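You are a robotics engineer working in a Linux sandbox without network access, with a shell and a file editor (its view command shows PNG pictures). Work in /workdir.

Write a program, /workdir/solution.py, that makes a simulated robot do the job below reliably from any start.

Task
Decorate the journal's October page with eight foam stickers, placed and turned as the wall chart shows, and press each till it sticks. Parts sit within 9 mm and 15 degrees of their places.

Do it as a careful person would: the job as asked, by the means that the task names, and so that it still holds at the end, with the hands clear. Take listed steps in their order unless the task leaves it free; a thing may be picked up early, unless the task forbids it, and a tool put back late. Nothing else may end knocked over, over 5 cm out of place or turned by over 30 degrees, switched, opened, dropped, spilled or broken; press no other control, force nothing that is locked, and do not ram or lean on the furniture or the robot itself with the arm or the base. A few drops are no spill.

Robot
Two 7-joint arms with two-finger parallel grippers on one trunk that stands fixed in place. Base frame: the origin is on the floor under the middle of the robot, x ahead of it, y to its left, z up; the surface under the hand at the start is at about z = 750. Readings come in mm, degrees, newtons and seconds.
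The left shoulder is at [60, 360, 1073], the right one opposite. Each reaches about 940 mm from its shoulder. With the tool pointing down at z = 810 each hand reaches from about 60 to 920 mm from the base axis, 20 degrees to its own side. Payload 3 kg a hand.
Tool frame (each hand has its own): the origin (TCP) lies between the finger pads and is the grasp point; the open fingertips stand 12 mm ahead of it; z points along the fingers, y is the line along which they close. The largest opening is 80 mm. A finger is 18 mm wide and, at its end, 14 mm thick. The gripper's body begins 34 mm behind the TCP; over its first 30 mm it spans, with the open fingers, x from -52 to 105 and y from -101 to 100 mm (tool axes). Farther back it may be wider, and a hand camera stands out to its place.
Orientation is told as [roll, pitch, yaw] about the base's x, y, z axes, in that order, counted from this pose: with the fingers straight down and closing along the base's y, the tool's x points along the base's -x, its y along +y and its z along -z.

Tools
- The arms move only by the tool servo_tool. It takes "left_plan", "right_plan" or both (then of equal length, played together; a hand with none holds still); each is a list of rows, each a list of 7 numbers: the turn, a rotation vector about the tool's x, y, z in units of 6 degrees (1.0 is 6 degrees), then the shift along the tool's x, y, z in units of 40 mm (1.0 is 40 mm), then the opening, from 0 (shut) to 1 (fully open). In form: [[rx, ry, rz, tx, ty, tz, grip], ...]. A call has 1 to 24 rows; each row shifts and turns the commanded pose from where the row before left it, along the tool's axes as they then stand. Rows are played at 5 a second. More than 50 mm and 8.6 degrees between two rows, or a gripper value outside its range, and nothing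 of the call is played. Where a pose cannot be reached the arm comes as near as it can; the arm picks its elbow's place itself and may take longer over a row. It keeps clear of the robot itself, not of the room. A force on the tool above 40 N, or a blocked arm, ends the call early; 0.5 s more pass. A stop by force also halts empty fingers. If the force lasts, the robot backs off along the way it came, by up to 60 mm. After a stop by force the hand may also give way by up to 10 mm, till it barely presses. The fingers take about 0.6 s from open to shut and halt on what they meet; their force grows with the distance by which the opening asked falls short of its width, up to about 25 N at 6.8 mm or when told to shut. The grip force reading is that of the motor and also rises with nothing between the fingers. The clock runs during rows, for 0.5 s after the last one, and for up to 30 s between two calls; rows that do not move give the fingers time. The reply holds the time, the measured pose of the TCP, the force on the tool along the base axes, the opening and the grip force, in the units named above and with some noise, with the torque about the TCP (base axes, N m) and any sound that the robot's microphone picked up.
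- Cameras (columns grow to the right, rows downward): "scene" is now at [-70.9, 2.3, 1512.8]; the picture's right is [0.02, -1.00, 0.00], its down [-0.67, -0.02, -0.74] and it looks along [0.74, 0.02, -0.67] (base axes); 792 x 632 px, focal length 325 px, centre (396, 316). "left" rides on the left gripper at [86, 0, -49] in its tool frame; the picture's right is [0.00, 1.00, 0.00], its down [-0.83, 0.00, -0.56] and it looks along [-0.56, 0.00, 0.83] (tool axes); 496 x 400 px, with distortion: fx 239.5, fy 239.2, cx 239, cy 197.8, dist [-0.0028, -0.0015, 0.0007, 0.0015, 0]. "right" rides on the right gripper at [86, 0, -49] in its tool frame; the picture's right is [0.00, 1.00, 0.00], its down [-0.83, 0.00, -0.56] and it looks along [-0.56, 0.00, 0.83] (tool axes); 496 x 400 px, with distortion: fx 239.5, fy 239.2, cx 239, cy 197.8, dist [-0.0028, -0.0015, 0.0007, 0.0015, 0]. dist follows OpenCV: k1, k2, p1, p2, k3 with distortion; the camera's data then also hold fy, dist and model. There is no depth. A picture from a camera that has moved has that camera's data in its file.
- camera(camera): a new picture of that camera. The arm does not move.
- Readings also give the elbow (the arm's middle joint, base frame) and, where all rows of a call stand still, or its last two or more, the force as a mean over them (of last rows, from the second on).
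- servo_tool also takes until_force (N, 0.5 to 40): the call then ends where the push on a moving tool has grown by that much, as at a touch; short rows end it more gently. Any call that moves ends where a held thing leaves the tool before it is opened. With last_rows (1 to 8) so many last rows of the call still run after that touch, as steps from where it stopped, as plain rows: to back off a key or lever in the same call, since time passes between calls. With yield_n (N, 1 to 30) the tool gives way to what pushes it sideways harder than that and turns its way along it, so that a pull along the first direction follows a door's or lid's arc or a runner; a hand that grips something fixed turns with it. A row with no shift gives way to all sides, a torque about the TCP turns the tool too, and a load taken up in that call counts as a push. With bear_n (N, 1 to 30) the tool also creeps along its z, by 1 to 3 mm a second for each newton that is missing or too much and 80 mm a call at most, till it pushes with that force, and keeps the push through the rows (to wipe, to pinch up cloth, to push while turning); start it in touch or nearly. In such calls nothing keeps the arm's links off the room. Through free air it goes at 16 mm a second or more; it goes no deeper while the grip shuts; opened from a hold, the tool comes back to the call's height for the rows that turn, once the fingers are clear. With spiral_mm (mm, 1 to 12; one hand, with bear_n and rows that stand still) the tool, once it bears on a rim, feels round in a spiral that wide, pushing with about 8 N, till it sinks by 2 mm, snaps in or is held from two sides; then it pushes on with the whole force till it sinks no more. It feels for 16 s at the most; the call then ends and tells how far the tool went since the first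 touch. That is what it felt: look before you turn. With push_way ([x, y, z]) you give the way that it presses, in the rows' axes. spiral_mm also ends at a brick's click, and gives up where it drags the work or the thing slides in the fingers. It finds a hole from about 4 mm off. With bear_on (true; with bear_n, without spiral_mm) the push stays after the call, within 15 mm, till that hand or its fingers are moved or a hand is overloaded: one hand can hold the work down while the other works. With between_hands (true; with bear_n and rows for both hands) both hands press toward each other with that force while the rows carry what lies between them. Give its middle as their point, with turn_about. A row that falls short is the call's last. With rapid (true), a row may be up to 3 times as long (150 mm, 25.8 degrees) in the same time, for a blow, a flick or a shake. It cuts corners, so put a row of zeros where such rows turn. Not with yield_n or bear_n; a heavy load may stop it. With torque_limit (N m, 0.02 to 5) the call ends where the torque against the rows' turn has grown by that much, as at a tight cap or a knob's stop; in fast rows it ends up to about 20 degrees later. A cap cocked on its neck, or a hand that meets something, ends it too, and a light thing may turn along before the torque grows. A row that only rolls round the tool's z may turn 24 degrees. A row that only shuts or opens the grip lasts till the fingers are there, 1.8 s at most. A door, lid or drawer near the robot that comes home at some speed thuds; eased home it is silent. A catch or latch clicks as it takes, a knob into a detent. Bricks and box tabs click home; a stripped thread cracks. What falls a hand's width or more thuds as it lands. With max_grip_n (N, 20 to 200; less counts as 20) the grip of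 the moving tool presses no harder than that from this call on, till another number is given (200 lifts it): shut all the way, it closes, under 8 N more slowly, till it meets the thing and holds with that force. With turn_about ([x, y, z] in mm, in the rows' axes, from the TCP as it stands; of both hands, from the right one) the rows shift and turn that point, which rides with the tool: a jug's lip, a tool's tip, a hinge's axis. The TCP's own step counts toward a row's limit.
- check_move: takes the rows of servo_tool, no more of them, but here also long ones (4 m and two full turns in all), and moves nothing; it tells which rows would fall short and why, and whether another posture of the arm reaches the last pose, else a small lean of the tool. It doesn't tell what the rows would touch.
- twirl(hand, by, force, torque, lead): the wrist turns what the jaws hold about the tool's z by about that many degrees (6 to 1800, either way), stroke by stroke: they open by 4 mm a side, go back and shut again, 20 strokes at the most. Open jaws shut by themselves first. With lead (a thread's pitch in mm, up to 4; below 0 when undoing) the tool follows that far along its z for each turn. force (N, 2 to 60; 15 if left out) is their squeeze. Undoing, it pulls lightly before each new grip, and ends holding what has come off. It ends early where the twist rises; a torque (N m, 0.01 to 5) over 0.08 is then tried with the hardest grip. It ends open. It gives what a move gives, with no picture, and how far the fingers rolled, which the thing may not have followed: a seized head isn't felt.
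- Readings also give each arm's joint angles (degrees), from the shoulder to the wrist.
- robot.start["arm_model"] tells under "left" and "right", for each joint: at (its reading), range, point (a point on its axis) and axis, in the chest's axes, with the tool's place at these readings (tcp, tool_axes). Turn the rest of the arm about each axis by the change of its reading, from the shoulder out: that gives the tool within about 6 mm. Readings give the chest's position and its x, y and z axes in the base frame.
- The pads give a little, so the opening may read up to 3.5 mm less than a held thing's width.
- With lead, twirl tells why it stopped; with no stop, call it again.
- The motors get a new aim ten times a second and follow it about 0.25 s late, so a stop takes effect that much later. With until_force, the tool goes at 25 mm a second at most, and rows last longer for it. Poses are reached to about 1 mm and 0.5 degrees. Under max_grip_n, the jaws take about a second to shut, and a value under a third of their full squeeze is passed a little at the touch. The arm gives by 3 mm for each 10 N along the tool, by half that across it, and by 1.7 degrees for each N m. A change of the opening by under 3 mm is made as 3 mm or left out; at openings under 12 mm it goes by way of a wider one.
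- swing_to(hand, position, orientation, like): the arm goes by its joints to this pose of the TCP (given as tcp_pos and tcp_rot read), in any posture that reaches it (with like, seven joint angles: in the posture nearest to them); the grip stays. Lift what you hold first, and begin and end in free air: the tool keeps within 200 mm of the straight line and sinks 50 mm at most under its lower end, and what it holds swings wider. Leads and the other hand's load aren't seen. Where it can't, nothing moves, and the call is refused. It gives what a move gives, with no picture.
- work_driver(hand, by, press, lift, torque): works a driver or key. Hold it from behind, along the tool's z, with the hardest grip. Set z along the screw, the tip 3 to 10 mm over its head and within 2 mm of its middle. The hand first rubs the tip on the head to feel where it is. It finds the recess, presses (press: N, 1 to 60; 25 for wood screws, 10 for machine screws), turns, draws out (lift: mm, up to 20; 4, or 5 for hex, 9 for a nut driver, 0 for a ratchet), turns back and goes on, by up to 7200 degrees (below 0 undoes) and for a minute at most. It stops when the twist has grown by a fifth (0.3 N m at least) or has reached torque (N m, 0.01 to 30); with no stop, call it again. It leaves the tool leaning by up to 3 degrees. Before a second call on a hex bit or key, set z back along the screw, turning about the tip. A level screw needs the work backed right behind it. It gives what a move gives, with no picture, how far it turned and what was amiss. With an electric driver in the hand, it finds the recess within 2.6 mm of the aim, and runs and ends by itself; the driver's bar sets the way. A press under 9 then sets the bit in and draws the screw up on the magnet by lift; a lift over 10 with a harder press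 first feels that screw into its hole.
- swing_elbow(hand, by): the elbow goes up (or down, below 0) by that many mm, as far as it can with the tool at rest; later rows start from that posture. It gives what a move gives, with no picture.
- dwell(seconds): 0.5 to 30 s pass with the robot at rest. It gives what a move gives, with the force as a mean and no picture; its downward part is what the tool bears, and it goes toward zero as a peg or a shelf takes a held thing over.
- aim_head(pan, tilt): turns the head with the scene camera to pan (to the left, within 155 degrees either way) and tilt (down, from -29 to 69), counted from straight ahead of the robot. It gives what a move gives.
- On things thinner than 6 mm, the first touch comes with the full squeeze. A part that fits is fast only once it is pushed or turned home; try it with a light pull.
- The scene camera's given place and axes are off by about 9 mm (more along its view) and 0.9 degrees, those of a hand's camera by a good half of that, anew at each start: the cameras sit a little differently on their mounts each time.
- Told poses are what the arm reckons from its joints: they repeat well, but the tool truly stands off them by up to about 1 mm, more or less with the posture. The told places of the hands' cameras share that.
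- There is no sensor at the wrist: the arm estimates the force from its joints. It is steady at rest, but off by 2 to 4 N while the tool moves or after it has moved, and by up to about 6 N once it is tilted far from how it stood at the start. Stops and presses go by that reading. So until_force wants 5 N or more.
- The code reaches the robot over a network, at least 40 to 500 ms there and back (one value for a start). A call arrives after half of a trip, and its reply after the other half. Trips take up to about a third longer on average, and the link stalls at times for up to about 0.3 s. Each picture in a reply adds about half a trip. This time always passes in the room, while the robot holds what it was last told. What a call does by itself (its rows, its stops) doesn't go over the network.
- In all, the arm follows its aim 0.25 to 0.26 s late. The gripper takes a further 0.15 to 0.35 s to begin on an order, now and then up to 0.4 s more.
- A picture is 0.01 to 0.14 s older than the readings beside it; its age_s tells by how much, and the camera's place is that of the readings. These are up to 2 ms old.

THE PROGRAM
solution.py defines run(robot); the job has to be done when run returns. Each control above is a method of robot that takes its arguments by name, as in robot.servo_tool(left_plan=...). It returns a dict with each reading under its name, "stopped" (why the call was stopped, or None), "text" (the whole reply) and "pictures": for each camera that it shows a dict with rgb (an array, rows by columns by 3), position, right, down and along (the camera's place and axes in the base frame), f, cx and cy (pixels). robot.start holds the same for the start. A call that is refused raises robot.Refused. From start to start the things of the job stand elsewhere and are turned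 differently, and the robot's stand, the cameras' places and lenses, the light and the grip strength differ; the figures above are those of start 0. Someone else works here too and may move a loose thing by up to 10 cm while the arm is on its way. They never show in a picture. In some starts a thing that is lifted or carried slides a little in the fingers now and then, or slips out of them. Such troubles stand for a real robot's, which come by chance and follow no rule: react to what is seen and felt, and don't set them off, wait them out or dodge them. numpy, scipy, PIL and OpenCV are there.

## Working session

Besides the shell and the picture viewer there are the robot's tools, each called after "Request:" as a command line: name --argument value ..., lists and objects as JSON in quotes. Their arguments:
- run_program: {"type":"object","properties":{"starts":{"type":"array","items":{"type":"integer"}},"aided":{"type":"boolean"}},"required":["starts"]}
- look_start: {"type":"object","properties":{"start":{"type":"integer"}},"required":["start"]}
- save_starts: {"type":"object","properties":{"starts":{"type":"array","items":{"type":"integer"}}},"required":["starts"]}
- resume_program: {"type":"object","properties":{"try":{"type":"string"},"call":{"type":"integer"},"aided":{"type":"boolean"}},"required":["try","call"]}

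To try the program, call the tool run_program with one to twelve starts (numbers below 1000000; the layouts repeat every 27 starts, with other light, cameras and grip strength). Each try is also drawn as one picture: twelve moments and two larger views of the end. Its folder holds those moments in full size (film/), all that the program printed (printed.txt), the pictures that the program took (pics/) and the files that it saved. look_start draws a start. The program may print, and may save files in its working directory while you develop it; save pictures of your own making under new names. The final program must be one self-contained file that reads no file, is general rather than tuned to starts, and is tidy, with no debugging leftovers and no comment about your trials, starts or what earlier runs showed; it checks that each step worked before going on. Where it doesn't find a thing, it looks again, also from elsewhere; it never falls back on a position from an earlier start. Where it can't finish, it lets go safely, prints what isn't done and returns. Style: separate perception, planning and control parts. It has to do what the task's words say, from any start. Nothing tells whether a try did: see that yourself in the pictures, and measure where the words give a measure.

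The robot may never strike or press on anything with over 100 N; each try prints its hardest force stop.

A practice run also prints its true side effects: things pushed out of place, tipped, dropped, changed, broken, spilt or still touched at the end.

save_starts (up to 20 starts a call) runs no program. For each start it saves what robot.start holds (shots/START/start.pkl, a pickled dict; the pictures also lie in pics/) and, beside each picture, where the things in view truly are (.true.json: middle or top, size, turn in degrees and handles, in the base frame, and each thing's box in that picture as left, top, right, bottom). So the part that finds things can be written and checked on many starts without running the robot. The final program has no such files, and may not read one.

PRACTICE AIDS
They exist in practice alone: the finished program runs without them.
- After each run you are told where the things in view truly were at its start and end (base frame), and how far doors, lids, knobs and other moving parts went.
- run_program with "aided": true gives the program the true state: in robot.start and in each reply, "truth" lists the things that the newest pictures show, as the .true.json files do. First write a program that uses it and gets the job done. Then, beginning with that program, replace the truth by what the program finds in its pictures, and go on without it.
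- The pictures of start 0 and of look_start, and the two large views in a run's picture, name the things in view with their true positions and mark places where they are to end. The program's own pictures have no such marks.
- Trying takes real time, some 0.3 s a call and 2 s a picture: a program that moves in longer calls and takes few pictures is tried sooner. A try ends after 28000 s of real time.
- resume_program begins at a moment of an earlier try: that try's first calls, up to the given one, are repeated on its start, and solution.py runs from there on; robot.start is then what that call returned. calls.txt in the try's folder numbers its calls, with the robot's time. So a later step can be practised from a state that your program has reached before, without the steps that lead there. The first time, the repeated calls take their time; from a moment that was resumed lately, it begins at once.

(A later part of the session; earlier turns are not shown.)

```bash
cd /workdir && cat parts/p7* parts/p8*
```

```text
# ---------------------------------------------------------------------------------------------
# Control
# ---------------------------------------------------------------------------------------------

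ROWS_PER_CALL = 24
ROW_MM, ROW_DEGREES = 40.0, 6.0         # the units of a row
UPRIGHT = np.diag([-1.0, 1.0, -1.0])    # tool axes at zero roll, pitch and yaw
DOWN = np.array([0.0, 0.0, -1.0])
GRIP_FORCE = 4.0
MOST_STIFFNESS = 2.8                    # N per mm, of the arm on foam


class Arm:
    """One arm with its gripper and camera."""

    def __init__(self, robot, hand):
        self.robot, self.hand = robot, hand
        self.mount = np.zeros(4)
        self.pose = np.zeros(5)
        self.note(robot.start)
        self.asked_opening = min(self.opening, FULL_OPENING)

    def note(self, reply):
        def reading(name):
            return reply[f"{self.hand}_{name}"]

        self.axes = Rotation.from_euler("xyz", reading("tcp_rot"), degrees=True).as_matrix() @ UPRIGHT
        yaw = self.pose[3] + wrapped(bearing(self.axes[:2, 1]) - 90.0 - self.pose[3])
        self.pose = np.r_[reading("tcp_pos"), yaw, np.degrees(np.arcsin(self.axes[2, 0]))]
        self.opening, self.squeeze = reading("grip_width"), reading("grasp_force")
        self.force = np.array(reply.get(f"{self.hand}_mean force", reading("wrist_force")))

    def play(self, steps, **options):
        """Play rows of [turn, shift] with the opening asked; returns why they stopped, or None."""
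        for first in range(0, len(steps), ROWS_PER_CALL):
            rows = [[*map(float, step), self.asked_opening / FULL_OPENING]
                    for step in steps[first:first + ROWS_PER_CALL]]
            try:
                reply = self.robot.servo_tool(**{f"{self.hand}_plan": rows}, **options)
            except self.robot.Refused as refusal:
                raise Failure(f"the {self.hand} arm refused a move: {refusal}") from refusal
            self.note(reply)
            if reply["stopped"]:
                return reply["stopped"]
        return None

    def steps_through(self, poses):
        points = np.r_[[self.pose[:3]], poses[:, :3]]
        axes = np.r_[[self.axes], tool_axes(poses)]
        back = axes[:-1].transpose(0, 2, 1)
        turns = Rotation.from_matrix(back @ axes[1:]).as_rotvec(degrees=True)
        shifts = (back @ np.diff(points, axis=0)[..., None])[..., 0]
        return np.c_[turns / ROW_DEGREES, shifts / ROW_MM]

    def follow(self, waypoints, pace=40.0):
        """Go through poses in free air, at so many mm a row, and come to rest at the last."""
        poses = subdivided([self.pose, *waypoints], pace, 7.0)
        legs = np.array_split(poses, -(-len(poses) // (ROWS_PER_CALL - 2)))
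        for leg in legs:
            stop = self.play(np.r_[self.steps_through(leg), np.zeros((2, 6))])
            if stop:
                raise Failure(f"the {self.hand} arm was stopped: {stop}")
        if np.linalg.norm(self.pose - poses[-1]) > 1.2:
            self.play(np.r_[self.steps_through(poses[-1:]), np.zeros((2, 6))])
        if np.linalg.norm(self.pose - poses[-1]) > 3.0:
            raise Failure(f"the {self.hand} arm falls short of a pose")

    def shift(self, by, pace, rest=2, **options):
        """Shift the arm's aim, also against a load; returns why it stopped, or None."""
        count = max(1, int(np.ceil(np.linalg.norm(by) / pace)))
        step = np.r_[np.zeros(3), self.axes.T @ by / count / ROW_MM]
        return self.play(np.r_[[step] * count, np.zeros((rest, 6))], **options)

    def rest(self, seconds):
        return self.play(np.zeros((max(2, round(5 * seconds)), 6)))

    def set_opening(self, opening):
        opening = float(np.clip(opening, 0.0, FULL_OPENING))
        if opening != self.asked_opening:
            self.asked_opening = opening
            self.rest(1.2)

    @property
    def holding(self):
        return self.squeeze > 2.5 and self.opening > 10.0

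    def grip(self, width):
        """Close on foam of about this width, firmly but without squeezing it out."""
        self.set_opening(width - SQUASH)
        for _ in range(3):
            if self.squeeze < GRIP_FORCE:
                self.set_opening(self.asked_opening - 3.2)
        return self.holding

    def feel_down(self, pose, beyond):
        """Lower the hand to a pose and so far beyond it, till it touches; returns if it did."""
        self.follow([raised(pose, 4.0 if beyond else 11.0)], pace=12.0)
        for _ in range(2):
            way = DOWN * (self.pose[2] - pose[2] + beyond)
            if not self.shift(way, 1.0, rest=0, until_force=6.0):
                return False
            if self.pose[2] < pose[2] + 1.5:
                break
        return True

    def set_down(self, pose):
        """Bring the fingertips onto the surface that a pose has them on, or else to the pose."""
        if not self.feel_down(pose, 4.5):
            self.shift(-DOWN * 4.0, 2.0)

    def press_down(self, force, seconds):
        """From a light touch, press straight down; returns the force that was kept up."""
        self.shift(-DOWN * 1.5, 1.5)
        unloaded, depth = self.force[2], 0.0
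        for _ in range(6):
            missing = force - (self.force[2] - unloaded)
            if missing < 2.0:
                break
            depth += missing / MOST_STIFFNESS
            if self.shift(DOWN * missing / MOST_STIFFNESS, 1.5, rest=3):
                break
        self.rest(seconds)
        kept = self.force[2] - unloaded
        self.shift(-DOWN * (depth + 4.0), 3.0)
        return kept

    def look(self):
        picture = self.robot.camera(camera=self.hand)["pictures"][self.hand]
        return View(picture, self.pose[:3], self.axes, self.opening, self.mount)


# ---------------------------------------------------------------------------------------------
# The job
# ---------------------------------------------------------------------------------------------

HOVER = 35.0                  # height over a sticker of the last look before touching it
CLOSE_ENOUGH = (4.0, 6.0)     # offset and turn at which a sticker is pressed straight away
GOOD_ENOUGH = (6.0, 10.0)     # the same, once it has been moved several times
TOLERANCE = (9.0, 15.0)
PRESS_FORCE, PRESS_SECONDS = 28.0, 4.0
NUDGE = 3.5
MOST_STEPS = 9                # for one sticker in one round
ROUNDS = 3


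def within(offset, limits):
    return offset[0] <= limits[0] and offset[1] <= limits[1]


class Desk:
    """What is known of the things on the desk."""

    def __init__(self, obstacles, page):
        self.obstacles, self.page = obstacles, page
        self.places = {}     # of the stickers, where they were last seen or let go
        self.rack = np.zeros((0, 3))    # points on its rails and on what may stay on them

    def on_page(self, place, margin=0.0):
        over = np.all(np.abs(self.page.inward(place.xy)) < PAGE_SIZE / 2 + margin)
        return over and place.z < RAIL_Z

    def page_moved_to(self, page):
        for sticker, place in self.places.items():
            if self.on_page(place):
                self.places[sticker] = page.carrying(place.relative_to(self.page))
        self.page = page

    def note_rack(self, places):
        """Trace the rack from the stickers, which lie balanced and evenly spaced on its rails."""
        middles = np.array([place.xy for place in places.values()])
        steps = (middles[:, None] - middles).reshape(-1, 2)
        steps = steps[np.abs(np.linalg.norm(steps, axis=1) - 60.0) < 15.0]
        turn = bearing(heading(4 * bearing(steps)).sum(0)) / 4
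        rack = Place(*middles.mean(0), RAIL_Z, turn)
        outlines = [rack.inward(place.outward(sticker.outline)) for sticker, place in places.items()]
        middles = np.array([(outline.min(0) + outline.max(0)) / 2 for outline in outlines])
        rails, slots = (np.unique([row[np.abs(row - one) < 20].mean() for one in row])
                        for row in middles.T)
        bars = grid(np.add.outer(rails, np.linspace(-1, 1, 5) * RAIL_WIDTH / 2).ravel(),
                    np.arange(slots[0] - 30.0, slots[-1] + 31.0, 3.0))
        points = [at_height(rack.outward(bars.reshape(-1, 2)), RAIL_Z)]
        for slot in grid(rails, slots).reshape(-1, 2):
            if np.linalg.norm(middles - slot, axis=1).min() > 20:
                ring = slot + 15.0 * heading(np.arange(0.0, 360.0, 10.0))
                points.append(at_height(rack.outward(ring), RAIL_Z + THICKNESS))
        self.rack = np.concatenate(points)

    def clutter(self, around):
        """Points on the tops of the low things that the fingers must keep off near a sticker."""
        facing_page = grid(np.arange(-105.0, 106.0, 3.0), PAGE_SIZE[1] / 2 + np.arange(1.0, 40.0, 4.0))
        points = [self.rack, at_height(self.page.outward(facing_page.reshape(-1, 2)), self.page.z + 8.0)]
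        for sticker, place in self.places.items():
            if sticker is not around:
                rings = np.r_[sticker.outline[::3], 0.5 * sticker.outline[::12]]
                points.append(at_height(place.outward(rings), place.z))
        return np.concatenate(points)

    def resting_places(self, sticker, lettering):
        """Free places on the page where a sticker can be laid to be gripped anew."""
        spots = grid(np.arange(-80.0, 81.0, 8.0), np.arange(-44.0, 45.0, 8.0)).reshape(-1, 2)
        taken = np.r_[self.page.inward(self.clutter(sticker)[:, :2]), lettering.points[::20]]
        room = cKDTree(taken).query(spots)[0] - np.linalg.norm(sticker.outline, axis=1).max()
        room = np.minimum(room, 8.0) - 0.01 * np.linalg.norm(spots - [-50, -20], axis=1)
        chosen = []
        for spot in spots[np.argsort(-room)[:np.sum(room > -2.0)]]:
            if all(np.linalg.norm(spot - other) > 35 for other in chosen):
                chosen.append(spot)
        return [self.page.carrying(Place(*spot, THICKNESS, turn))
                for spot in chosen[:4] for turn in (0, 30, -30, 60, -60, 90, -90, 135, -135, 180)]


def places_to_look(middle):
    """A point, then points around it, the nearest first."""
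    offsets = grid(*[150.0 * np.arange(-2, 3)] * 2).reshape(-1, 2)
    points = middle + offsets[np.argsort(np.linalg.norm(offsets, axis=1), kind="stable")]
    return [point for point in points if 380 < point[0] < 950 and abs(point[1]) < 500]


class Job:
    def __init__(self, robot):
        self.arms = {hand: Arm(robot, hand) for hand in HANDS}
        self.working = None
        self.desk = self.lettering = None
        self.stickers, self.grips, self.penalties = [], {}, {}
        self.lost = set()      # stickers whose place and height must be found anew
        self.stuck = {}        # sticker -> its offset and turn from its goal
        self.troubles = {}

    # --- moving ---

    def travel(self, hand, pose, pace=40.0):
        """Take a hand to a pose, with the other one out of the way."""
        if self.working not in (None, hand):
            self.park()
        self.working, arm = hand, self.arms[hand]
        arm.follow(plan_route(hand, arm.pose, pose, self.desk.obstacles), pace)
        return arm

    def park(self):
        if self.working:
            self.travel(self.working, PARKED[self.working])
            self.working = None

    def with_change_of_arm(self, hand, cost):
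        return cost + (0.0 if hand == self.working else 0.7)

    def overview(self, point, z, distance):
        """A steep view of a point of the desk, by the arm that is better placed for it."""
        plans = {hand: plan_view(hand, np.r_[point, z], distance, self.desk.obstacles, arm.pose)
                 for hand, arm in self.arms.items()}
        hand = min(HANDS, key=lambda hand: self.with_change_of_arm(hand, plans[hand][0]))
        cost, pose = plans[hand]
        if not np.isfinite(cost):
            return None
        self.arms[hand].set_opening(FULL_OPENING)
        return self.travel(hand, pose).look()

    # --- getting ready ---

    def face_wall(self, arm):
        """Yield views of the wall ahead from several places."""
        side = np.sign(SHOULDER[arm.hand][1])
        for x, y, z in ((680, 250, 1100), (680, 80, 1100), (640, 420, 1100), (600, 200, 1220)):
            arm.follow([np.array([x, side * y, z, 0.0, CAMERA_SLANT - 90.0])])
            yield arm.look()

    def calibrate(self, arm):
        arm.set_opening(FULL_OPENING)
        for view in self.face_wall(arm):
            mount = measure_mount(view)
            if mount is not None:
                arm.mount = mount
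                return
        raise Failure(f"the {arm.hand} camera doesn't show the finger pads")

    def study_chart(self, arm):
        """Find the chart, judge its distance from two views, and read it from close by."""
        for far in self.face_wall(arm):
            far_corners = find_chart_frame(far)
            if far_corners is None:
                continue
            arm.follow([arm.pose + np.r_[70.0 * unit(far.rays(far_corners).mean(0)), 0, 0] + [0, 0, 20, 0, 0]])
            near = arm.look()
            near_corners = find_chart_frame(near)
            if near_corners is None:
                continue
            frame = triangulate([far, near], [far_corners, near_corners])
            distance = max(np.ptp(frame[:, 2]) * near.lens[1, 1] / 250.0, 220.0)
            for farther, aside in ((1.0, 0.0), (1.1, 50.0), (1.25, -50.0)):
                eye = frame.mean(0) + farther * distance * np.array([-1.0, 0.0, 0.23]) + [0, aside, 0]
                pose = np.r_[eye - arm.axes @ CAMERA_AT, arm.pose[3:]]
                if np.isfinite(reach_costs(arm.hand, pose[None])[0]):
                    arm.follow([pose])
                    view = arm.look()
                    corners = find_chart_frame(view)
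                    chart = None if corners is None else read_chart(view, corners)
                    if chart:
                        return chart
        return None

    def scan(self, arm, point):
        """A view of the desk around a point from well above, and the stereo points in it."""
        middle = aimed_poses(np.r_[point, TABLE_Z], 390.0, [0.0], [10.0])[0]
        views = []
        for step in ((0, 0), (0, 40), (-40, 0), (0, -40), (40, 0)):
            arm.follow([middle + np.r_[step, 0, 0, 0]])
            views.append(arm.look())
        return views[0], stereo_points(views)

    def prepare(self):
        for arm in self.arms.values():
            arm.follow([raised(arm.pose, max(1050.0 - arm.pose[2], 0.0)), PARKED[arm.hand]])
        chart, scans = None, []
        for hand, point in (("left", (640, 180)), ("right", (700, -120))):
            arm = self.arms[hand]
            self.calibrate(arm)
            chart = chart or self.study_chart(arm)
            scans.append(self.scan(arm, point))
            arm.follow([PARKED[hand]])
        if not chart:
            raise Failure("the wall chart couldn't be read")
        self.stickers, self.lettering = chart
        for sticker in self.stickers:
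            self.grips[sticker] = grip_contacts(sticker)
            self.penalties[sticker] = {hand: np.zeros(len(self.grips[sticker])) for hand in HANDS}
        views, points = zip(*scans)
        ahead = views[0].on_level([views[0].lens[:2, 2]], PAGE_Z)[0]
        self.desk = Desk(Obstacles(np.concatenate(points)), Place(*ahead, PAGE_Z, 0.0))
        if not self.note_page(views[0], reach=220.0):
            self.see_page()
        self.find_rack(views[::-1])

    def find_rack(self, views):
        """Note where the stickers lie on the first green thing that carries several of them."""
        middle = np.mean([view.eye[:2] for view in views], 0)
        others = (self.overview(point, RAIL_Z, 330.0) for point in places_to_look(middle))
        for view in filter(None, chain(views, others)):
            for patch in green_patches(view):
                around = Place(*patch, RAIL_Z + THICKNESS, 0.0)
                found = {sticker: sticker.pattern.search(view, around, 140) for sticker in self.stickers}
                places = {sticker: seen.place for sticker, seen in found.items() if seen}
                if len(places) > STICKER_COUNT // 2:
                    self.desk.places = places
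                    self.desk.note_rack(places)
                    around = Place(*np.mean([place.xy for place in places.values()], 0), around.z, 0.0)
                    self.lost = set(self.stickers) - set(places)
                    places.update(dict.fromkeys(self.lost, around))
                    return
        raise Failure("the rack with the stickers wasn't found")

    # --- looking ---

    def note_page(self, view, reach=130.0):
        page = self.desk.page
        seen = (self.lettering.search(view, page, 15, 8) if reach < 200 else None) \
            or self.lettering.search(view, page, reach, 45)
        if seen:
            self.desk.page_moved_to(seen.place)
        return bool(seen)

    def see_page(self):
        """Measure the page's place; returns a view of the whole page."""
        for point in places_to_look(self.desk.page.xy):
            view = self.overview(point, PAGE_Z, 240.0)
            if view and self.note_page(view):
                if np.linalg.norm(self.desk.page.xy - point) < 25:
                    return view
                return self.see_page()
        raise Failure("the October page wasn't found")

    def locate(self, sticker):
        """Measure a sticker's place, and the page's too if it lies there."""
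        desk = self.desk
        if desk.on_page(desk.places[sticker], margin=10.0):
            view = self.see_page()
        else:
            view = self.overview(desk.places[sticker].xy, desk.places[sticker].z, 220.0)
        seen = None
        if view and sticker not in self.lost:
            seen = sticker.pattern.search(view, desk.places[sticker], 10, 30)
        desk.places[sticker] = seen.place if seen else self.hunt(sticker)
        self.lost.discard(sticker)
        return desk.places[sticker]

    def hunt(self, sticker):
        """Look for a sticker all around its last known place, at any height."""
        desk = self.desk
        self.lost.add(sticker)
        for point in places_to_look(desk.places[sticker].xy):
            if desk.page.inward(point)[1] > PAGE_SIZE[1] / 2:
                continue    # the sticker sheets beyond the journal show the same pictures
            view = self.overview(point, PAGE_Z, 260.0)
            found = [sticker.pattern.search(view, Place(*point, z + THICKNESS, 0.0), 120)
                     for z in (RAIL_Z, PAGE_Z) if view]
            for seen in sorted(filter(None, found), key=lambda seen: -seen.score):
                place = self.confirm(sticker, seen.place)
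                if place:
                    return place
        raise Failure("it wasn't found")

    def confirm(self, sticker, place):
        """A sticker's place and height from two near views, or None if it isn't there."""
        first = self.overview(place.xy, place.z, 180.0)
        if first is None:
            return None
        arm = self.arms[self.working]
        sideways = np.r_[40.0 * heading(arm.pose[3] + 90.0), 0, 0, 0]
        poses = np.array([arm.pose + sideways, arm.pose - sideways])
        second = self.travel(arm.hand, poses[pose_costs(arm.hand, poses, self.desk.obstacles).argmin()]).look()
        found = [sticker.pattern.search(view, place, 25, 30) for view in (first, second)]
        if not all(found):
            return None
        pixels = [[view.pixels(np.array(seen.place[:3]))] for view, seen in zip((first, second), found)]
        start = Place(*triangulate([first, second], pixels)[0], found[0].place.turn)
        seen = sticker.pattern.refine([first, second], start, free_height=True)
        plausible = TABLE_Z - 2 < seen.place.z < RAIL_Z + 40 and seen.score > sticker.pattern.least_score
        return seen.place if plausible else None

    def last_look(self, arm, sticker, limits):
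        """From just above a sticker, measure its place once more."""
        expected = self.desk.places[sticker]
        seen = sticker.pattern.search(arm.look(), expected, 12, 30)
        if not (seen and within(seen.place.offset_from(expected), limits)):
            self.lost.add(sticker)
            raise Failure("it wasn't where it had been seen")
        return seen.place

    # --- handling ---

    def transfer(self, sticker):
        """Move a sticker to its goal, or to a place on the page from where that can be done."""
        desk, grips = self.desk, self.grips[sticker]
        penalties = {hand: self.with_change_of_arm(hand, self.penalties[sticker][hand]) for hand in HANDS}
        choice, end = plan_transfer(
            grips, penalties, desk.places[sticker], desk.page.carrying(sticker.goal),
            desk.resting_places(sticker, self.lettering), desk.obstacles, desk.clutter(sticker))
        # Should the sticker need moving again, like grips are then less welcome.
        alike = (np.abs(wrapped(2 * (grips.yaw - choice.contact.yaw))) < 30) & (grips.tilt == choice.contact.tilt)
        self.penalties[sticker][choice.hand] += 0.7 * alike
        end_on_page = end.relative_to(desk.page)
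        arm = self.pick(choice.hand, sticker, choice.contact)
        try:
            self.lay(arm, sticker, choice.contact, end_on_page)
        except Failure:
            desk.places[sticker] = Place(*arm.pose[:2], TABLE_Z + THICKNESS, 0.0)
            self.lost.add(sticker)
            raise

    def pick(self, hand, sticker, grip):
        hover = raised(contact_poses(hand, grip, self.desk.places[sticker]), HOVER - min(grip.tilt, 0))
        arm = self.travel(hand, hover)
        arm.set_opening(grip.span + 2 * PICK_PLAY)
        place = self.desk.places[sticker] = self.last_look(arm, sticker, (7.0, 12.0))
        pose = contact_poses(hand, grip, place)
        if grip.depth:
            arm.feel_down(raised(pose, -grip.depth), 0.0)
        else:
            arm.follow([raised(pose, 12.0)])
            arm.set_down(pose)
        if arm.pose[2] > pose[2] + THICKNESS - 1.5:
            raise Failure("a finger came down on something")
        if not arm.grip(grip.width):
            raise Failure("the fingers didn't get hold of it")
        return arm

    def carry(self, arm, pose):
        """Take a held sticker to a pose."""
        for tries_left in (2, 1, 0):
            try:
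                self.travel(arm.hand, pose, pace=25.0)
                break
            except Failure:
                if not (arm.holding and tries_left):
                    raise
        if not arm.holding:
            raise Failure("it slipped out of the fingers")

    def grip_as_held(self, arm, sticker, grip):
        """The grip as the camera shows it now; as it was, if the sticker doesn't show clearly."""
        hand = hand_place(arm.pose)
        turn = hand.turn - grip.yaw
        expected = Place(*(hand.xy - turned([grip.x, grip.y], turn)),
                         hand.z - tip_depth(grip.tilt) + THICKNESS + grip.depth, turn)
        squash = np.clip(arm.opening / grip.width, 0.7, 1.0)
        seen = sticker.pattern.search(arm.look(), expected, 10, 36, squash) if grip.tilt > -15 else None
        if not seen:
            return grip
        held, relative = grip.copy(), hand.relative_to(seen.place)
        held.x, held.y, held.yaw = relative.x, relative.y, relative.turn
        return held

    def lay(self, arm, sticker, grip, end_on_page):
        """Lift a gripped sticker, carry it to a place on the page, and let go of it there."""
        desk, hand = self.desk, arm.hand
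        arm.shift(-DOWN * (12.0 + grip.depth), 4.0)
        cost, pose = plan_view(hand, np.r_[desk.page.xy, PAGE_Z], 160.0, desk.obstacles,
                               contact_poses(hand, grip, desk.page.carrying(end_on_page)), steadiness=3.0)
        if np.isfinite(cost):
            self.carry(arm, pose)
            self.note_page(arm.look())
        clutter = desk.clutter(sticker)
        for end in [desk.page.carrying(end_on_page), *desk.resting_places(sticker, self.lettering)]:
            if np.isfinite(contact_costs(hand, np.rec.array([tuple(grip)], CONTACT), end, desk.obstacles, clutter, RELEASE_PLAY)[0]):
                break
        else:
            raise Failure("there is no place to lay it with this grip")
        self.carry(arm, raised(contact_poses(hand, grip, end), 15.0))
        held = self.grip_as_held(arm, sticker, grip)
        if np.isfinite(pose_costs(hand, contact_poses(hand, held, end)[None], desk.obstacles)[0]):
            grip = held
        arm.set_down(contact_poses(hand, grip, end))
        arm.set_opening(grip.span + 2 * RELEASE_PLAY)
        desk.places[sticker] = end
        arm.follow([raised(arm.pose, 20.0)], pace=10.0)

    def choose(self, sticker, contacts, clutter):
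        place = self.desk.places[sticker]
        choice = cheapest({hand: self.with_change_of_arm(hand, contacts.cost) + contact_costs(
            hand, contacts, place, self.desk.obstacles, clutter) + 0.002 * np.abs(
            contact_poses(hand, contacts, place)[:, 3] - self.arms[hand].pose[3]) for hand in HANDS}, contacts)
        if not np.isfinite(choice.cost):
            raise Failure("the fingers can't get at it")
        return choice

    def press(self, sticker, force, seconds):
        _, hand, contact = self.choose(sticker, press_contacts(), np.zeros((0, 3)))
        pose = contact_poses(hand, contact, self.desk.places[sticker])
        arm = self.travel(hand, raised(pose, HOVER - min(contact.tilt, 0)))
        place = self.last_look(arm, sticker, (6.0, 10.0))
        arm.set_opening(0.0)
        top = raised(contact_poses(hand, contact, place), THICKNESS)
        arm.follow([raised(top, 15.0)])
        if not arm.feel_down(top, 6.0):
            raise Failure("the fingers didn't meet it")
        kept = arm.press_down(force, seconds)
        arm.follow([raised(top, 20.0)])
        if kept < 0.7 * force:
            raise Failure("it wasn't pressed hard enough")

    def nudge(self, sticker, depth):
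        """Push a sticker lightly from the side."""
        _, hand, contact = self.choose(sticker, nudge_contacts(sticker), self.desk.clutter(sticker))
        pose = contact_poses(hand, contact, self.desk.places[sticker])
        arm = self.travel(hand, raised(pose, HOVER - min(contact.tilt, 0)))
        pose = contact_poses(hand, contact, self.last_look(arm, sticker, (6.0, 10.0)))
        arm.set_opening(0.0)
        arm.follow([raised(pose, 15.0)])
        arm.set_down(pose)
        push = contact.side * (NUDGE_PLAY + depth) * arm.axes[:, 1]
        arm.shift(push - 0.4 * DOWN, 1.0)
        arm.shift(-push, 3.0, rest=0)
        arm.follow([raised(pose, 20.0)])

    def sticks(self, sticker):
        """Nudge a pressed sticker: one that sticks takes the journal along, a loose one slides."""
        desk = self.desk
        before = self.locate(sticker).relative_to(desk.page)
        for depth in (NUDGE, NUDGE + 2.0):
            start = desk.page.outward(before.xy)
            self.nudge(sticker, depth)
            after = self.locate(sticker).relative_to(desk.page)
            if not within(after.offset_from(before), (1.3, 4.0)):
                return False
            if np.linalg.norm(desk.page.outward(before.xy) - start) > 1.2:
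                return True
        return False

    def offset(self, sticker):
        """How far a sticker is from its goal, by what was last seen."""
        return self.desk.places[sticker].offset_from(self.desk.page.carrying(sticker.goal))

    def decorate_with(self, sticker):
        """Look, and take the next step that this sticker needs, until it sticks at its goal."""
        moves = presses = 0
        for _ in range(MOST_STEPS):
            try:
                self.locate(sticker)
                if not within(self.offset(sticker), CLOSE_ENOUGH if moves < 3 and not presses else GOOD_ENOUGH):
                    moves += 1
                    self.transfer(sticker)
                    continue
                presses += 1
                self.press(sticker, PRESS_FORCE + 2.0 * min(presses - 1, 2), PRESS_SECONDS * presses)
                if self.sticks(sticker):
                    self.stuck[sticker] = self.offset(sticker)
                    return
                self.troubles[sticker] = "it didn't stick"
            except Failure as failure:
                self.troubles[sticker] = str(failure)
                self.let_go()

    def let_go(self):
        """Free the working hand: set down what it holds, and lift it off the desk."""
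        arm = self.arms.get(self.working)
        if arm is None:
            return
        if arm.holding:
            arm.shift(DOWN * (arm.pose[2] - TABLE_Z), 3.0, rest=0, until_force=6.0)
            arm.shift(-DOWN, 1.0)
        if arm.asked_opening > 0.0:
            arm.set_opening(max(arm.asked_opening, arm.opening) + SQUASH + 2 * RELEASE_PLAY)
        arm.shift(-DOWN * max(CARRY_Z - arm.pose[2], 0.0), 10.0)

    def withdraw(self):
        self.let_go()
        self.park()

    def report(self):
        for sticker in self.stickers:
            if sticker not in self.stuck:
                print(f"Not done: {sticker.name}: {self.troubles.get(sticker, 'it was not placed')}.")
            elif not within(self.stuck[sticker], TOLERANCE):
                print(f"Not done: {sticker.name} sticks off its place.")
            else:
                print("Done: {}, off by {:.1f} mm and {:.0f} degrees.".format(sticker.name, *self.stuck[sticker]))


def run(robot):
    job = Job(robot)
    try:
        job.prepare()
        for _, sticker in product(range(ROUNDS), job.stickers):
            if sticker not in job.stuck:
                job.decorate_with(sticker)
    except Failure as failure:
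        print(f"The job was given up: {failure}.")
    try:
        job.withdraw()
    except Failure as failure:
        print(f"The hands couldn't be parked: {failure}.")
    job.report()
```

```bash
cd /workdir && cat parts/p3* parts/p4* parts/p5*
```

```text
# ---------------------------------------------------------------------------------------------
# Perception: finding known flat pictures
# ---------------------------------------------------------------------------------------------

FINE = 2    # pixels per mm of the patterns cut from the chart


class Sighting(NamedTuple):
    place: Place
    score: float    # correlation with the pattern; 1 is a perfect match


def standardised(values):
    values = values - values.mean(0)
    return values.ravel() / max(np.linalg.norm(values), 1e-9)


class Pattern:
    """A flat picture of known size, cut from the chart, that can be looked for in views."""

    def __init__(self, layer, sheet, mask, middle, least_score):
        """layer: name of the views' layer that sheet is from; middle: in pixels of sheet."""
        self.layer, self.least_score = layer, least_score
        self.sheet, self.mask, self.middle = np.atleast_3d(sheet), mask.astype(np.float32), middle
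        self.points = (np.argwhere(mask) - middle) / FINE
        self.values = self.sheet[mask]
        self.radius = int(np.linalg.norm(self.points, axis=1).max()) + 2

    def stencil(self, turn):
        """The pattern so turned, at one pixel per mm: its mask and its standardised values."""
        span = np.arange(-self.radius, self.radius + 1)
        source = (self.middle + FINE * turned(grid(span, span), -turn))[..., ::-1]
        source = source.astype(np.float32)
        mask = cv2.remap(self.mask, source, None, cv2.INTER_LINEAR) > 0.5
        soft = cv2.GaussianBlur(self.sheet, (0, 0), FINE)
        values = np.atleast_3d(cv2.remap(soft, source, None, cv2.INTER_LINEAR))
        values[mask] = standardised(values[mask]).reshape(-1, values.shape[2])
        return mask.astype(np.float32), values * mask[..., None]

    def search(self, view, around, reach, turn_range=180.0, squash=1.0):
        """The best sighting within reach of a place and at its height, or None."""
        span = np.arange(-int(reach) - self.radius, int(reach) + self.radius + 1)
        points = at_height(around.xy + grid(span, span), around.z)
        seen = view.sample(view.free, points) > 0.99
        if seen.sum() < 0.5 * len(self.points) / FINE ** 2:
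            return None
        plan = np.atleast_3d(view.sample(getattr(view, self.layer), points))
        plan = (plan - np.median(plan[seen], 0)) * seen[..., None]
        plan = np.atleast_3d(cv2.GaussianBlur(plan, (0, 0), 0.8))
        channels, power = cv2.split(plan), np.sum(plan ** 2, 2)
        floor = 0.1 * self.values.var(0).sum()
        step = min(12.0, 200.0 / self.radius)
        peaks = []
        for turn in around.turn + step * np.arange(-(turn_range // step), turn_range // step + 1):
            mask, values = self.stencil(turn)
            area = mask.sum()
            sums = sum(cv2.matchTemplate(channel, mask, cv2.TM_CCORR) ** 2 for channel in channels)
            spread = cv2.matchTemplate(power, mask, cv2.TM_CCORR) - sums / area
            score = (cv2.matchTemplate(plan, values, cv2.TM_CCORR)
                     / np.sqrt(np.maximum(spread, floor * area)))
            best = np.unravel_index(np.argmax(score), score.shape)
            peaks.append((score[best], Place(*(around.xy + best - int(reach)), around.z, turn)))
        peaks.sort(key=lambda peak: -peak[0])
        fits = [self.refine([view], place, squash=squash) for _, place in peaks[:3]]
        best = max(fits, key=lambda fit: fit.score)
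        return best if best.score >= self.least_score else None

    def spread_out(self, place, view, squash):
        """The pattern's points at a place, narrowed along the viewing hand's closing axis."""
        points = turned(self.points[::2], place.turn)
        closing = view.axes[:2, 1]
        points = points + np.outer(points @ closing, closing) * (squash - 1.0)
        return at_height(place.xy + points, place.z)[None]

    def refine(self, views, place, free_height=False, squash=1.0):
        """Fit the place so that the pattern agrees best with all the views."""
        shown = [view.sample(view.free, self.spread_out(place, view, squash))[0] > 0.99
                 for view in views]
        if min(part.mean() for part in shown) < 0.6:
            return Sighting(place, 0.0)
        wanted = np.concatenate([standardised(self.values[::2][part]) for part in shown])

        def observed(guess):
            return np.concatenate([standardised(view.sample(
                getattr(view, self.layer), self.spread_out(Place(*guess), view, squash))[0][part])
                for view, part in zip(views, shown)])

        steps = np.diag([0.4, 0.4, 0.4, 30.0 / self.radius])
        steps = steps if free_height else steps[[0, 1, 3]]
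        guess = np.array(place, float)
        for _ in range(20):
            slopes = np.stack([observed(guess + s) - observed(guess - s) for s in steps], 1) / 2
            change = np.linalg.lstsq(slopes, wanted - observed(guess), rcond=None)[0]
            guess += np.clip(change, -3, 3) @ steps
            if np.abs(change).max() < 0.03:
                break
        guess[3] = wrapped(guess[3])
        return Sighting(Place(*guess), float(observed(guess) @ wanted) / len(views))


# ---------------------------------------------------------------------------------------------
# Perception: the wall chart
# ---------------------------------------------------------------------------------------------

FRAME_MARGIN = 1.0    # from the page's edge to the middle of the line drawn around it


@dataclass(eq=False)
class Sticker:
    name: str
    pattern: Pattern
    outline: np.ndarray     # closely spaced points of its convex outline, in its own axes
    goal: Place             # relative to the page


def sharpened_corners(corners, ink):
    """Corners of a four-sided frame, from lines fitted along the middle of its strokes."""
    lines, offsets = [], np.arange(-5, 5.01, 0.25)
    for start, end in zip(corners, np.roll(corners, -1, 0)):
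        normal = turned(unit(end - start), 90)
        along = start + np.linspace(0.08, 0.92, 40)[:, None] * (end - start)
        across = (along[:, None] + offsets[:, None] * normal).astype(np.float32)
        depth = cv2.remap(ink, across, None, cv2.INTER_LINEAR)
        weight = np.maximum(depth - 0.5 * depth.max(1, keepdims=True), 1e-9)
        stroke = along + np.outer(weight @ offsets / weight.sum(1), normal)
        dx, dy, x, y = cv2.fitLine(np.float32(stroke), cv2.DIST_HUBER, 0.3, 0.01, 0.01).ravel()
        lines.append(np.cross([x, y, 1], [x + dx, y + dy, 1]))
    crossings = np.cross(np.roll(lines, 1, 0), lines)
    return crossings[:, :2] / crossings[:, 2:]


def find_chart_frame(view):
    """Pixels of the corners of the page-shaped frame on the wall ahead, or None.

    Their order: bottom right, top right, top left, bottom left.
    """
    for level in (0.2, 0.14, 0.1, 0.07, 0.05):
        blank = (view.ink < level).astype(np.uint8)
        for contour in cv2.findContours(blank, cv2.RETR_LIST, cv2.CHAIN_APPROX_SIMPLE)[0]:
            hull = cv2.convexHull(contour)
            if not max(2500, 0.85 * cv2.contourArea(hull)) < cv2.contourArea(contour) < 1e5:
                continue
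            corners = cv2.approxPolyDP(hull, 0.03 * cv2.arcLength(hull, True), True)[:, 0]
            if len(corners) != 4:
                continue
            corners = sharpened_corners(corners.astype(float), view.ink)
            rays = view.rays(corners)
            on_wall = rays[:, [2, 1]] / rays[:, :1]
            order = np.argsort(bearing(on_wall - on_wall.mean(0)))
            sides = np.linalg.norm(on_wall[order] - np.roll(on_wall[order], -1, 0), axis=1)
            if abs(sides[::2].sum() / sides[1::2].sum() - PAGE_SIZE[0] / PAGE_SIZE[1]) < 0.12:
                return corners[order]
    return None


def triangulate(views, pixels):
    """The points that several views show at these pixels."""
    directions = unit(np.array([view.rays(seen) for view, seen in zip(views, pixels)]))
    across = np.eye(3) - directions[..., None] * directions[..., None, :]
    eyes = np.array([view.eye for view in views])[:, None, :, None]
    return np.linalg.solve(across.sum(0), (across @ eyes).sum(0))[..., 0]


def flattened(layer, corners):
    """What lies within the chart's frame, indexed by the page's own x and y."""
    rows, columns = (PAGE_SIZE * FINE).astype(int)
    low, high = -FRAME_MARGIN * FINE - 0.5, (PAGE_SIZE + FRAME_MARGIN) * FINE - 0.5
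    target = np.float32([[low, low], [low, high[0]], [high[1], high[0]], [high[1], low]])
    warp = cv2.getPerspectiveTransform(np.float32(corners), target)
    return cv2.warpPerspective(layer, warp, (columns, rows), flags=cv2.INTER_CUBIC)


def printed_area(colour, ink):
    """Where the flattened chart differs from its bare, unevenly lit paper."""
    colour = cv2.GaussianBlur(colour, (0, 0), 0.5 * FINE)
    inside = np.zeros(ink.shape, bool)
    inside[3 * FINE:-3 * FINE, 3 * FINE:-3 * FINE] = True
    tint = np.linalg.norm(colour[..., :2] - np.median(colour[..., :2], (0, 1)), axis=2)
    bold = ((tint > 0.15) | (ink > 0.2)).astype(np.uint8)
    bare = np.float32(inside & (cv2.dilate(bold, disc(6 * FINE)) == 0))
    weight = cv2.GaussianBlur(bare, (0, 0), 5 * FINE)[..., None] + 1e-12
    paper = cv2.GaussianBlur(colour * bare[..., None], (0, 0), 5 * FINE) / weight
    contrast = np.linalg.norm(colour - paper, axis=2)
    nearby = cv2.dilate(contrast, disc(3 * FINE))
    return inside & (contrast > np.maximum(0.075, 0.4 * np.minimum(nearby, 0.6)))


def convex_outline(points, margin):
    """Points about half a mm apart on the convex hull of some points, grown by a margin."""
    ring = margin * heading(np.arange(0.0, 360.0, 15.0))
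    hull = cv2.convexHull(np.float32(points))[:, 0]
    hull = cv2.convexHull(np.float32(hull[:, None] + ring).reshape(-1, 2))[:, 0]
    loop = np.r_[hull, hull[:1]]
    run = np.r_[0, np.cumsum(np.linalg.norm(np.diff(loop, axis=0), axis=1))]
    stations = np.arange(0, run[-1], 0.5)
    return np.stack([np.interp(stations, run, loop[:, axis]) for axis in (0, 1)], 1)


def read_chart(view, corners):
    """The stickers, in reading order, and the page's lettering; None if they don't show well."""
    colour, ink = flattened(view.colour, corners), flattened(view.ink, corners)
    page_middle = (np.array(ink.shape) - 1) / 2
    printed = printed_area(colour, ink)
    joined = cv2.morphologyEx(printed.astype(np.uint8), cv2.MORPH_CLOSE, disc(2.5 * FINE))
    shapes, count = ndimage.label(joined, np.ones((3, 3)))
    lettering, found = np.zeros(ink.shape, np.uint8), []
    for shape in (shapes == label for label in range(1, count + 1)):
        if ndimage.distance_transform_edt(shape).max() > 5 * FINE:
            found.append(ndimage.binary_fill_holes(shape))
        elif shape.sum() > 15 * FINE ** 2:
            lettering |= shape
    if len(found) != STICKER_COUNT or not lettering.any():
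        return None
    stickers = []
    for shape in found:
        near = cv2.dilate(shape.astype(np.uint8), disc(8 * FINE)) > 0
        shape |= printed & near & (lettering == 0)
        middle = np.argwhere(shape).mean(0)
        mask = cv2.dilate(shape.astype(np.uint8), disc(2 * FINE)) > 0
        goal = Place(*(middle - page_middle) / FINE, THICKNESS, 0.0)
        down, across = PAGE_SIZE / 2 - goal.xy
        stickers.append(Sticker(
            f"the sticker for {across:.0f} mm from the page's left and {down:.0f} mm from its top",
            Pattern("colour", colour, mask, middle, least_score=0.7),
            convex_outline((np.argwhere(shape) - middle) / FINE, BORDER), goal))
    stickers.sort(key=lambda sticker: -sticker.goal.x - 0.3 * sticker.goal.y)
    beside_stickers = cv2.dilate(np.uint8(np.any(found, 0)), disc(8 * FINE)) > 0
    mask = (cv2.dilate(lettering, disc(7 * FINE)) > 0) & ~beside_stickers
    return stickers, Pattern("ink", ink, mask, page_middle, least_score=0.6)


# ---------------------------------------------------------------------------------------------
# Perception: the desk
# ---------------------------------------------------------------------------------------------

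def stereo_points(views):
    """Points of the scene that the first view and its close neighbours agree upon."""
    def detail(view):
        surroundings = cv2.GaussianBlur(view.colour, (0, 0), 4.0)
        return view.colour - surroundings * np.float32([0.5, 0.5, 0.8])

    main, others = views[0], views[1:]
    size = main.rgb.shape[1::-1]
    reference, layers = detail(main), [np.dstack([detail(view), view.free]) for view in others]
    anchors = np.float32(size) * np.float32([[0.2, 0.2], [0.8, 0.2], [0.8, 0.7], [0.2, 0.7]])
    levels = main.eye[2] - 1 / np.linspace(1 / (main.eye[2] - TABLE_Z + 30), 1 / 150.0, 80)
    costs = []
    for z in levels:
        on_level, misfits = at_height(main.on_level(anchors, z), z), []
        for view, layer in zip(others, layers):
            warp = cv2.getPerspectiveTransform(np.float32(view.pixels(on_level)), anchors)
            warped = cv2.warpPerspective(layer, warp, size)
            misfit = np.minimum(np.abs(warped[..., :3] - reference).sum(2), 0.4)
            misfits.append(cv2.GaussianBlur(np.where(warped[..., 3] > 0.99, misfit, 0.4), (0, 0), 2))
        costs.append(np.sort(misfits, 0)[:3].mean(0))
    costs = np.array(costs)
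    best = costs.argmin(0)
    elsewhere = np.abs(np.arange(len(levels))[:, None, None] - best) > 3
    sure = costs.min(0) < 0.75 * np.where(elsewhere, costs, np.inf).min(0)
    sure &= (main.free > 0) & (ndimage.median_filter(best, 5) == best)
    rows, columns = np.nonzero(cv2.morphologyEx(np.uint8(sure), cv2.MORPH_OPEN, disc(3)))
    heights = levels[best[rows, columns]]
    return at_height(main.on_level(np.c_[columns, rows], heights[:, None]), heights)


class Obstacles:
    """What stands on the desk, as a field of distances to it."""

    CELL = 4.0
    CORNER = np.array([280.0, -640.0, TABLE_Z])
    SHAPE = (200, 330, 66)

    def __init__(self, points):
        points = points[points[:, 2] > TABLE_Z + 23]
        if len(points):
            points = points[cKDTree(points).query_ball_point(points, 10, return_length=True) >= 25]
        tall = points[:, 2] > TABLE_Z + 75
        levels = TABLE_Z + self.CELL * np.arange(self.SHAPE[2])
        low = cv2.morphologyEx(self.heights_of(points[~tall]), cv2.MORPH_CLOSE, disc(9))
        solid = levels <= low[..., None]
        # A bunch of thin tall things counts as one block, as some of them may not have shown.
        # They fan out from their holder, so the block narrows downward.
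        tops = self.heights_of(points[tall])
        bunches, count = ndimage.label(cv2.dilate(np.uint8(tops > TABLE_Z), disc(9)))
        for bunch in ((bunches == label) & (tops > TABLE_Z) for label in range(1, count + 1)):
            hull = cv2.convexHull(np.int32(np.argwhere(bunch)[:, ::-1]))
            block = cv2.fillConvexPoly(np.zeros(bunch.shape, np.uint8), hull, 1)
            depth = ndimage.distance_transform_edt(block) * self.CELL
            under_top = tops[bunch].max() - levels
            narrowing = np.minimum(2.0 + 0.13 * under_top, 0.25 * depth.max())
            solid |= (under_top >= 0) & (depth[..., None] > narrowing)
        self.highest = levels[solid.any((0, 1))].max()
        self.field = np.float32(ndimage.distance_transform_edt(~solid) - 0.5) * self.CELL

    def heights_of(self, points):
        cells = np.round((points - self.CORNER) / self.CELL).astype(int)[:, :2]
        inside = np.all((cells >= 0) & (cells < self.SHAPE[:2]), 1)
        heights = np.full(self.SHAPE[:2], TABLE_Z, np.float32)
        np.maximum.at(heights, tuple(cells[inside].T), points[inside, 2])
        return heights

    def gap(self, points):
        cells = np.moveaxis((points - self.CORNER) / self.CELL, -1, 0)
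        return ndimage.map_coordinates(self.field, cells, order=1, mode="nearest")


def green_patches(view):
    """Middles of rack-sized green areas on the desk, the largest first."""
    cell = 4.0
    ahead = view.on_level([view.lens[:2, 2]], RACK_FLOOR_Z)[0]
    plane = ahead + grid(np.arange(-300, 300, cell), np.arange(-400, 400, cell))
    points = at_height(plane, RACK_FLOOR_Z)
    seen = view.sample(view.free, points) > 0.99
    redness = view.sample(view.colour, points)[..., 0]
    green = np.uint8(seen & (redness < np.median(redness[seen]) - 0.3))
    labels, count = ndimage.label(cv2.morphologyEx(green, cv2.MORPH_CLOSE, disc(11)))
    patches = sorted((plane[labels == label] for label in range(1, count + 1)), key=len)[::-1]
    return [(patch.min(0) + patch.max(0)) / 2 for patch in patches if len(patch) * cell ** 2 > 5000]
```

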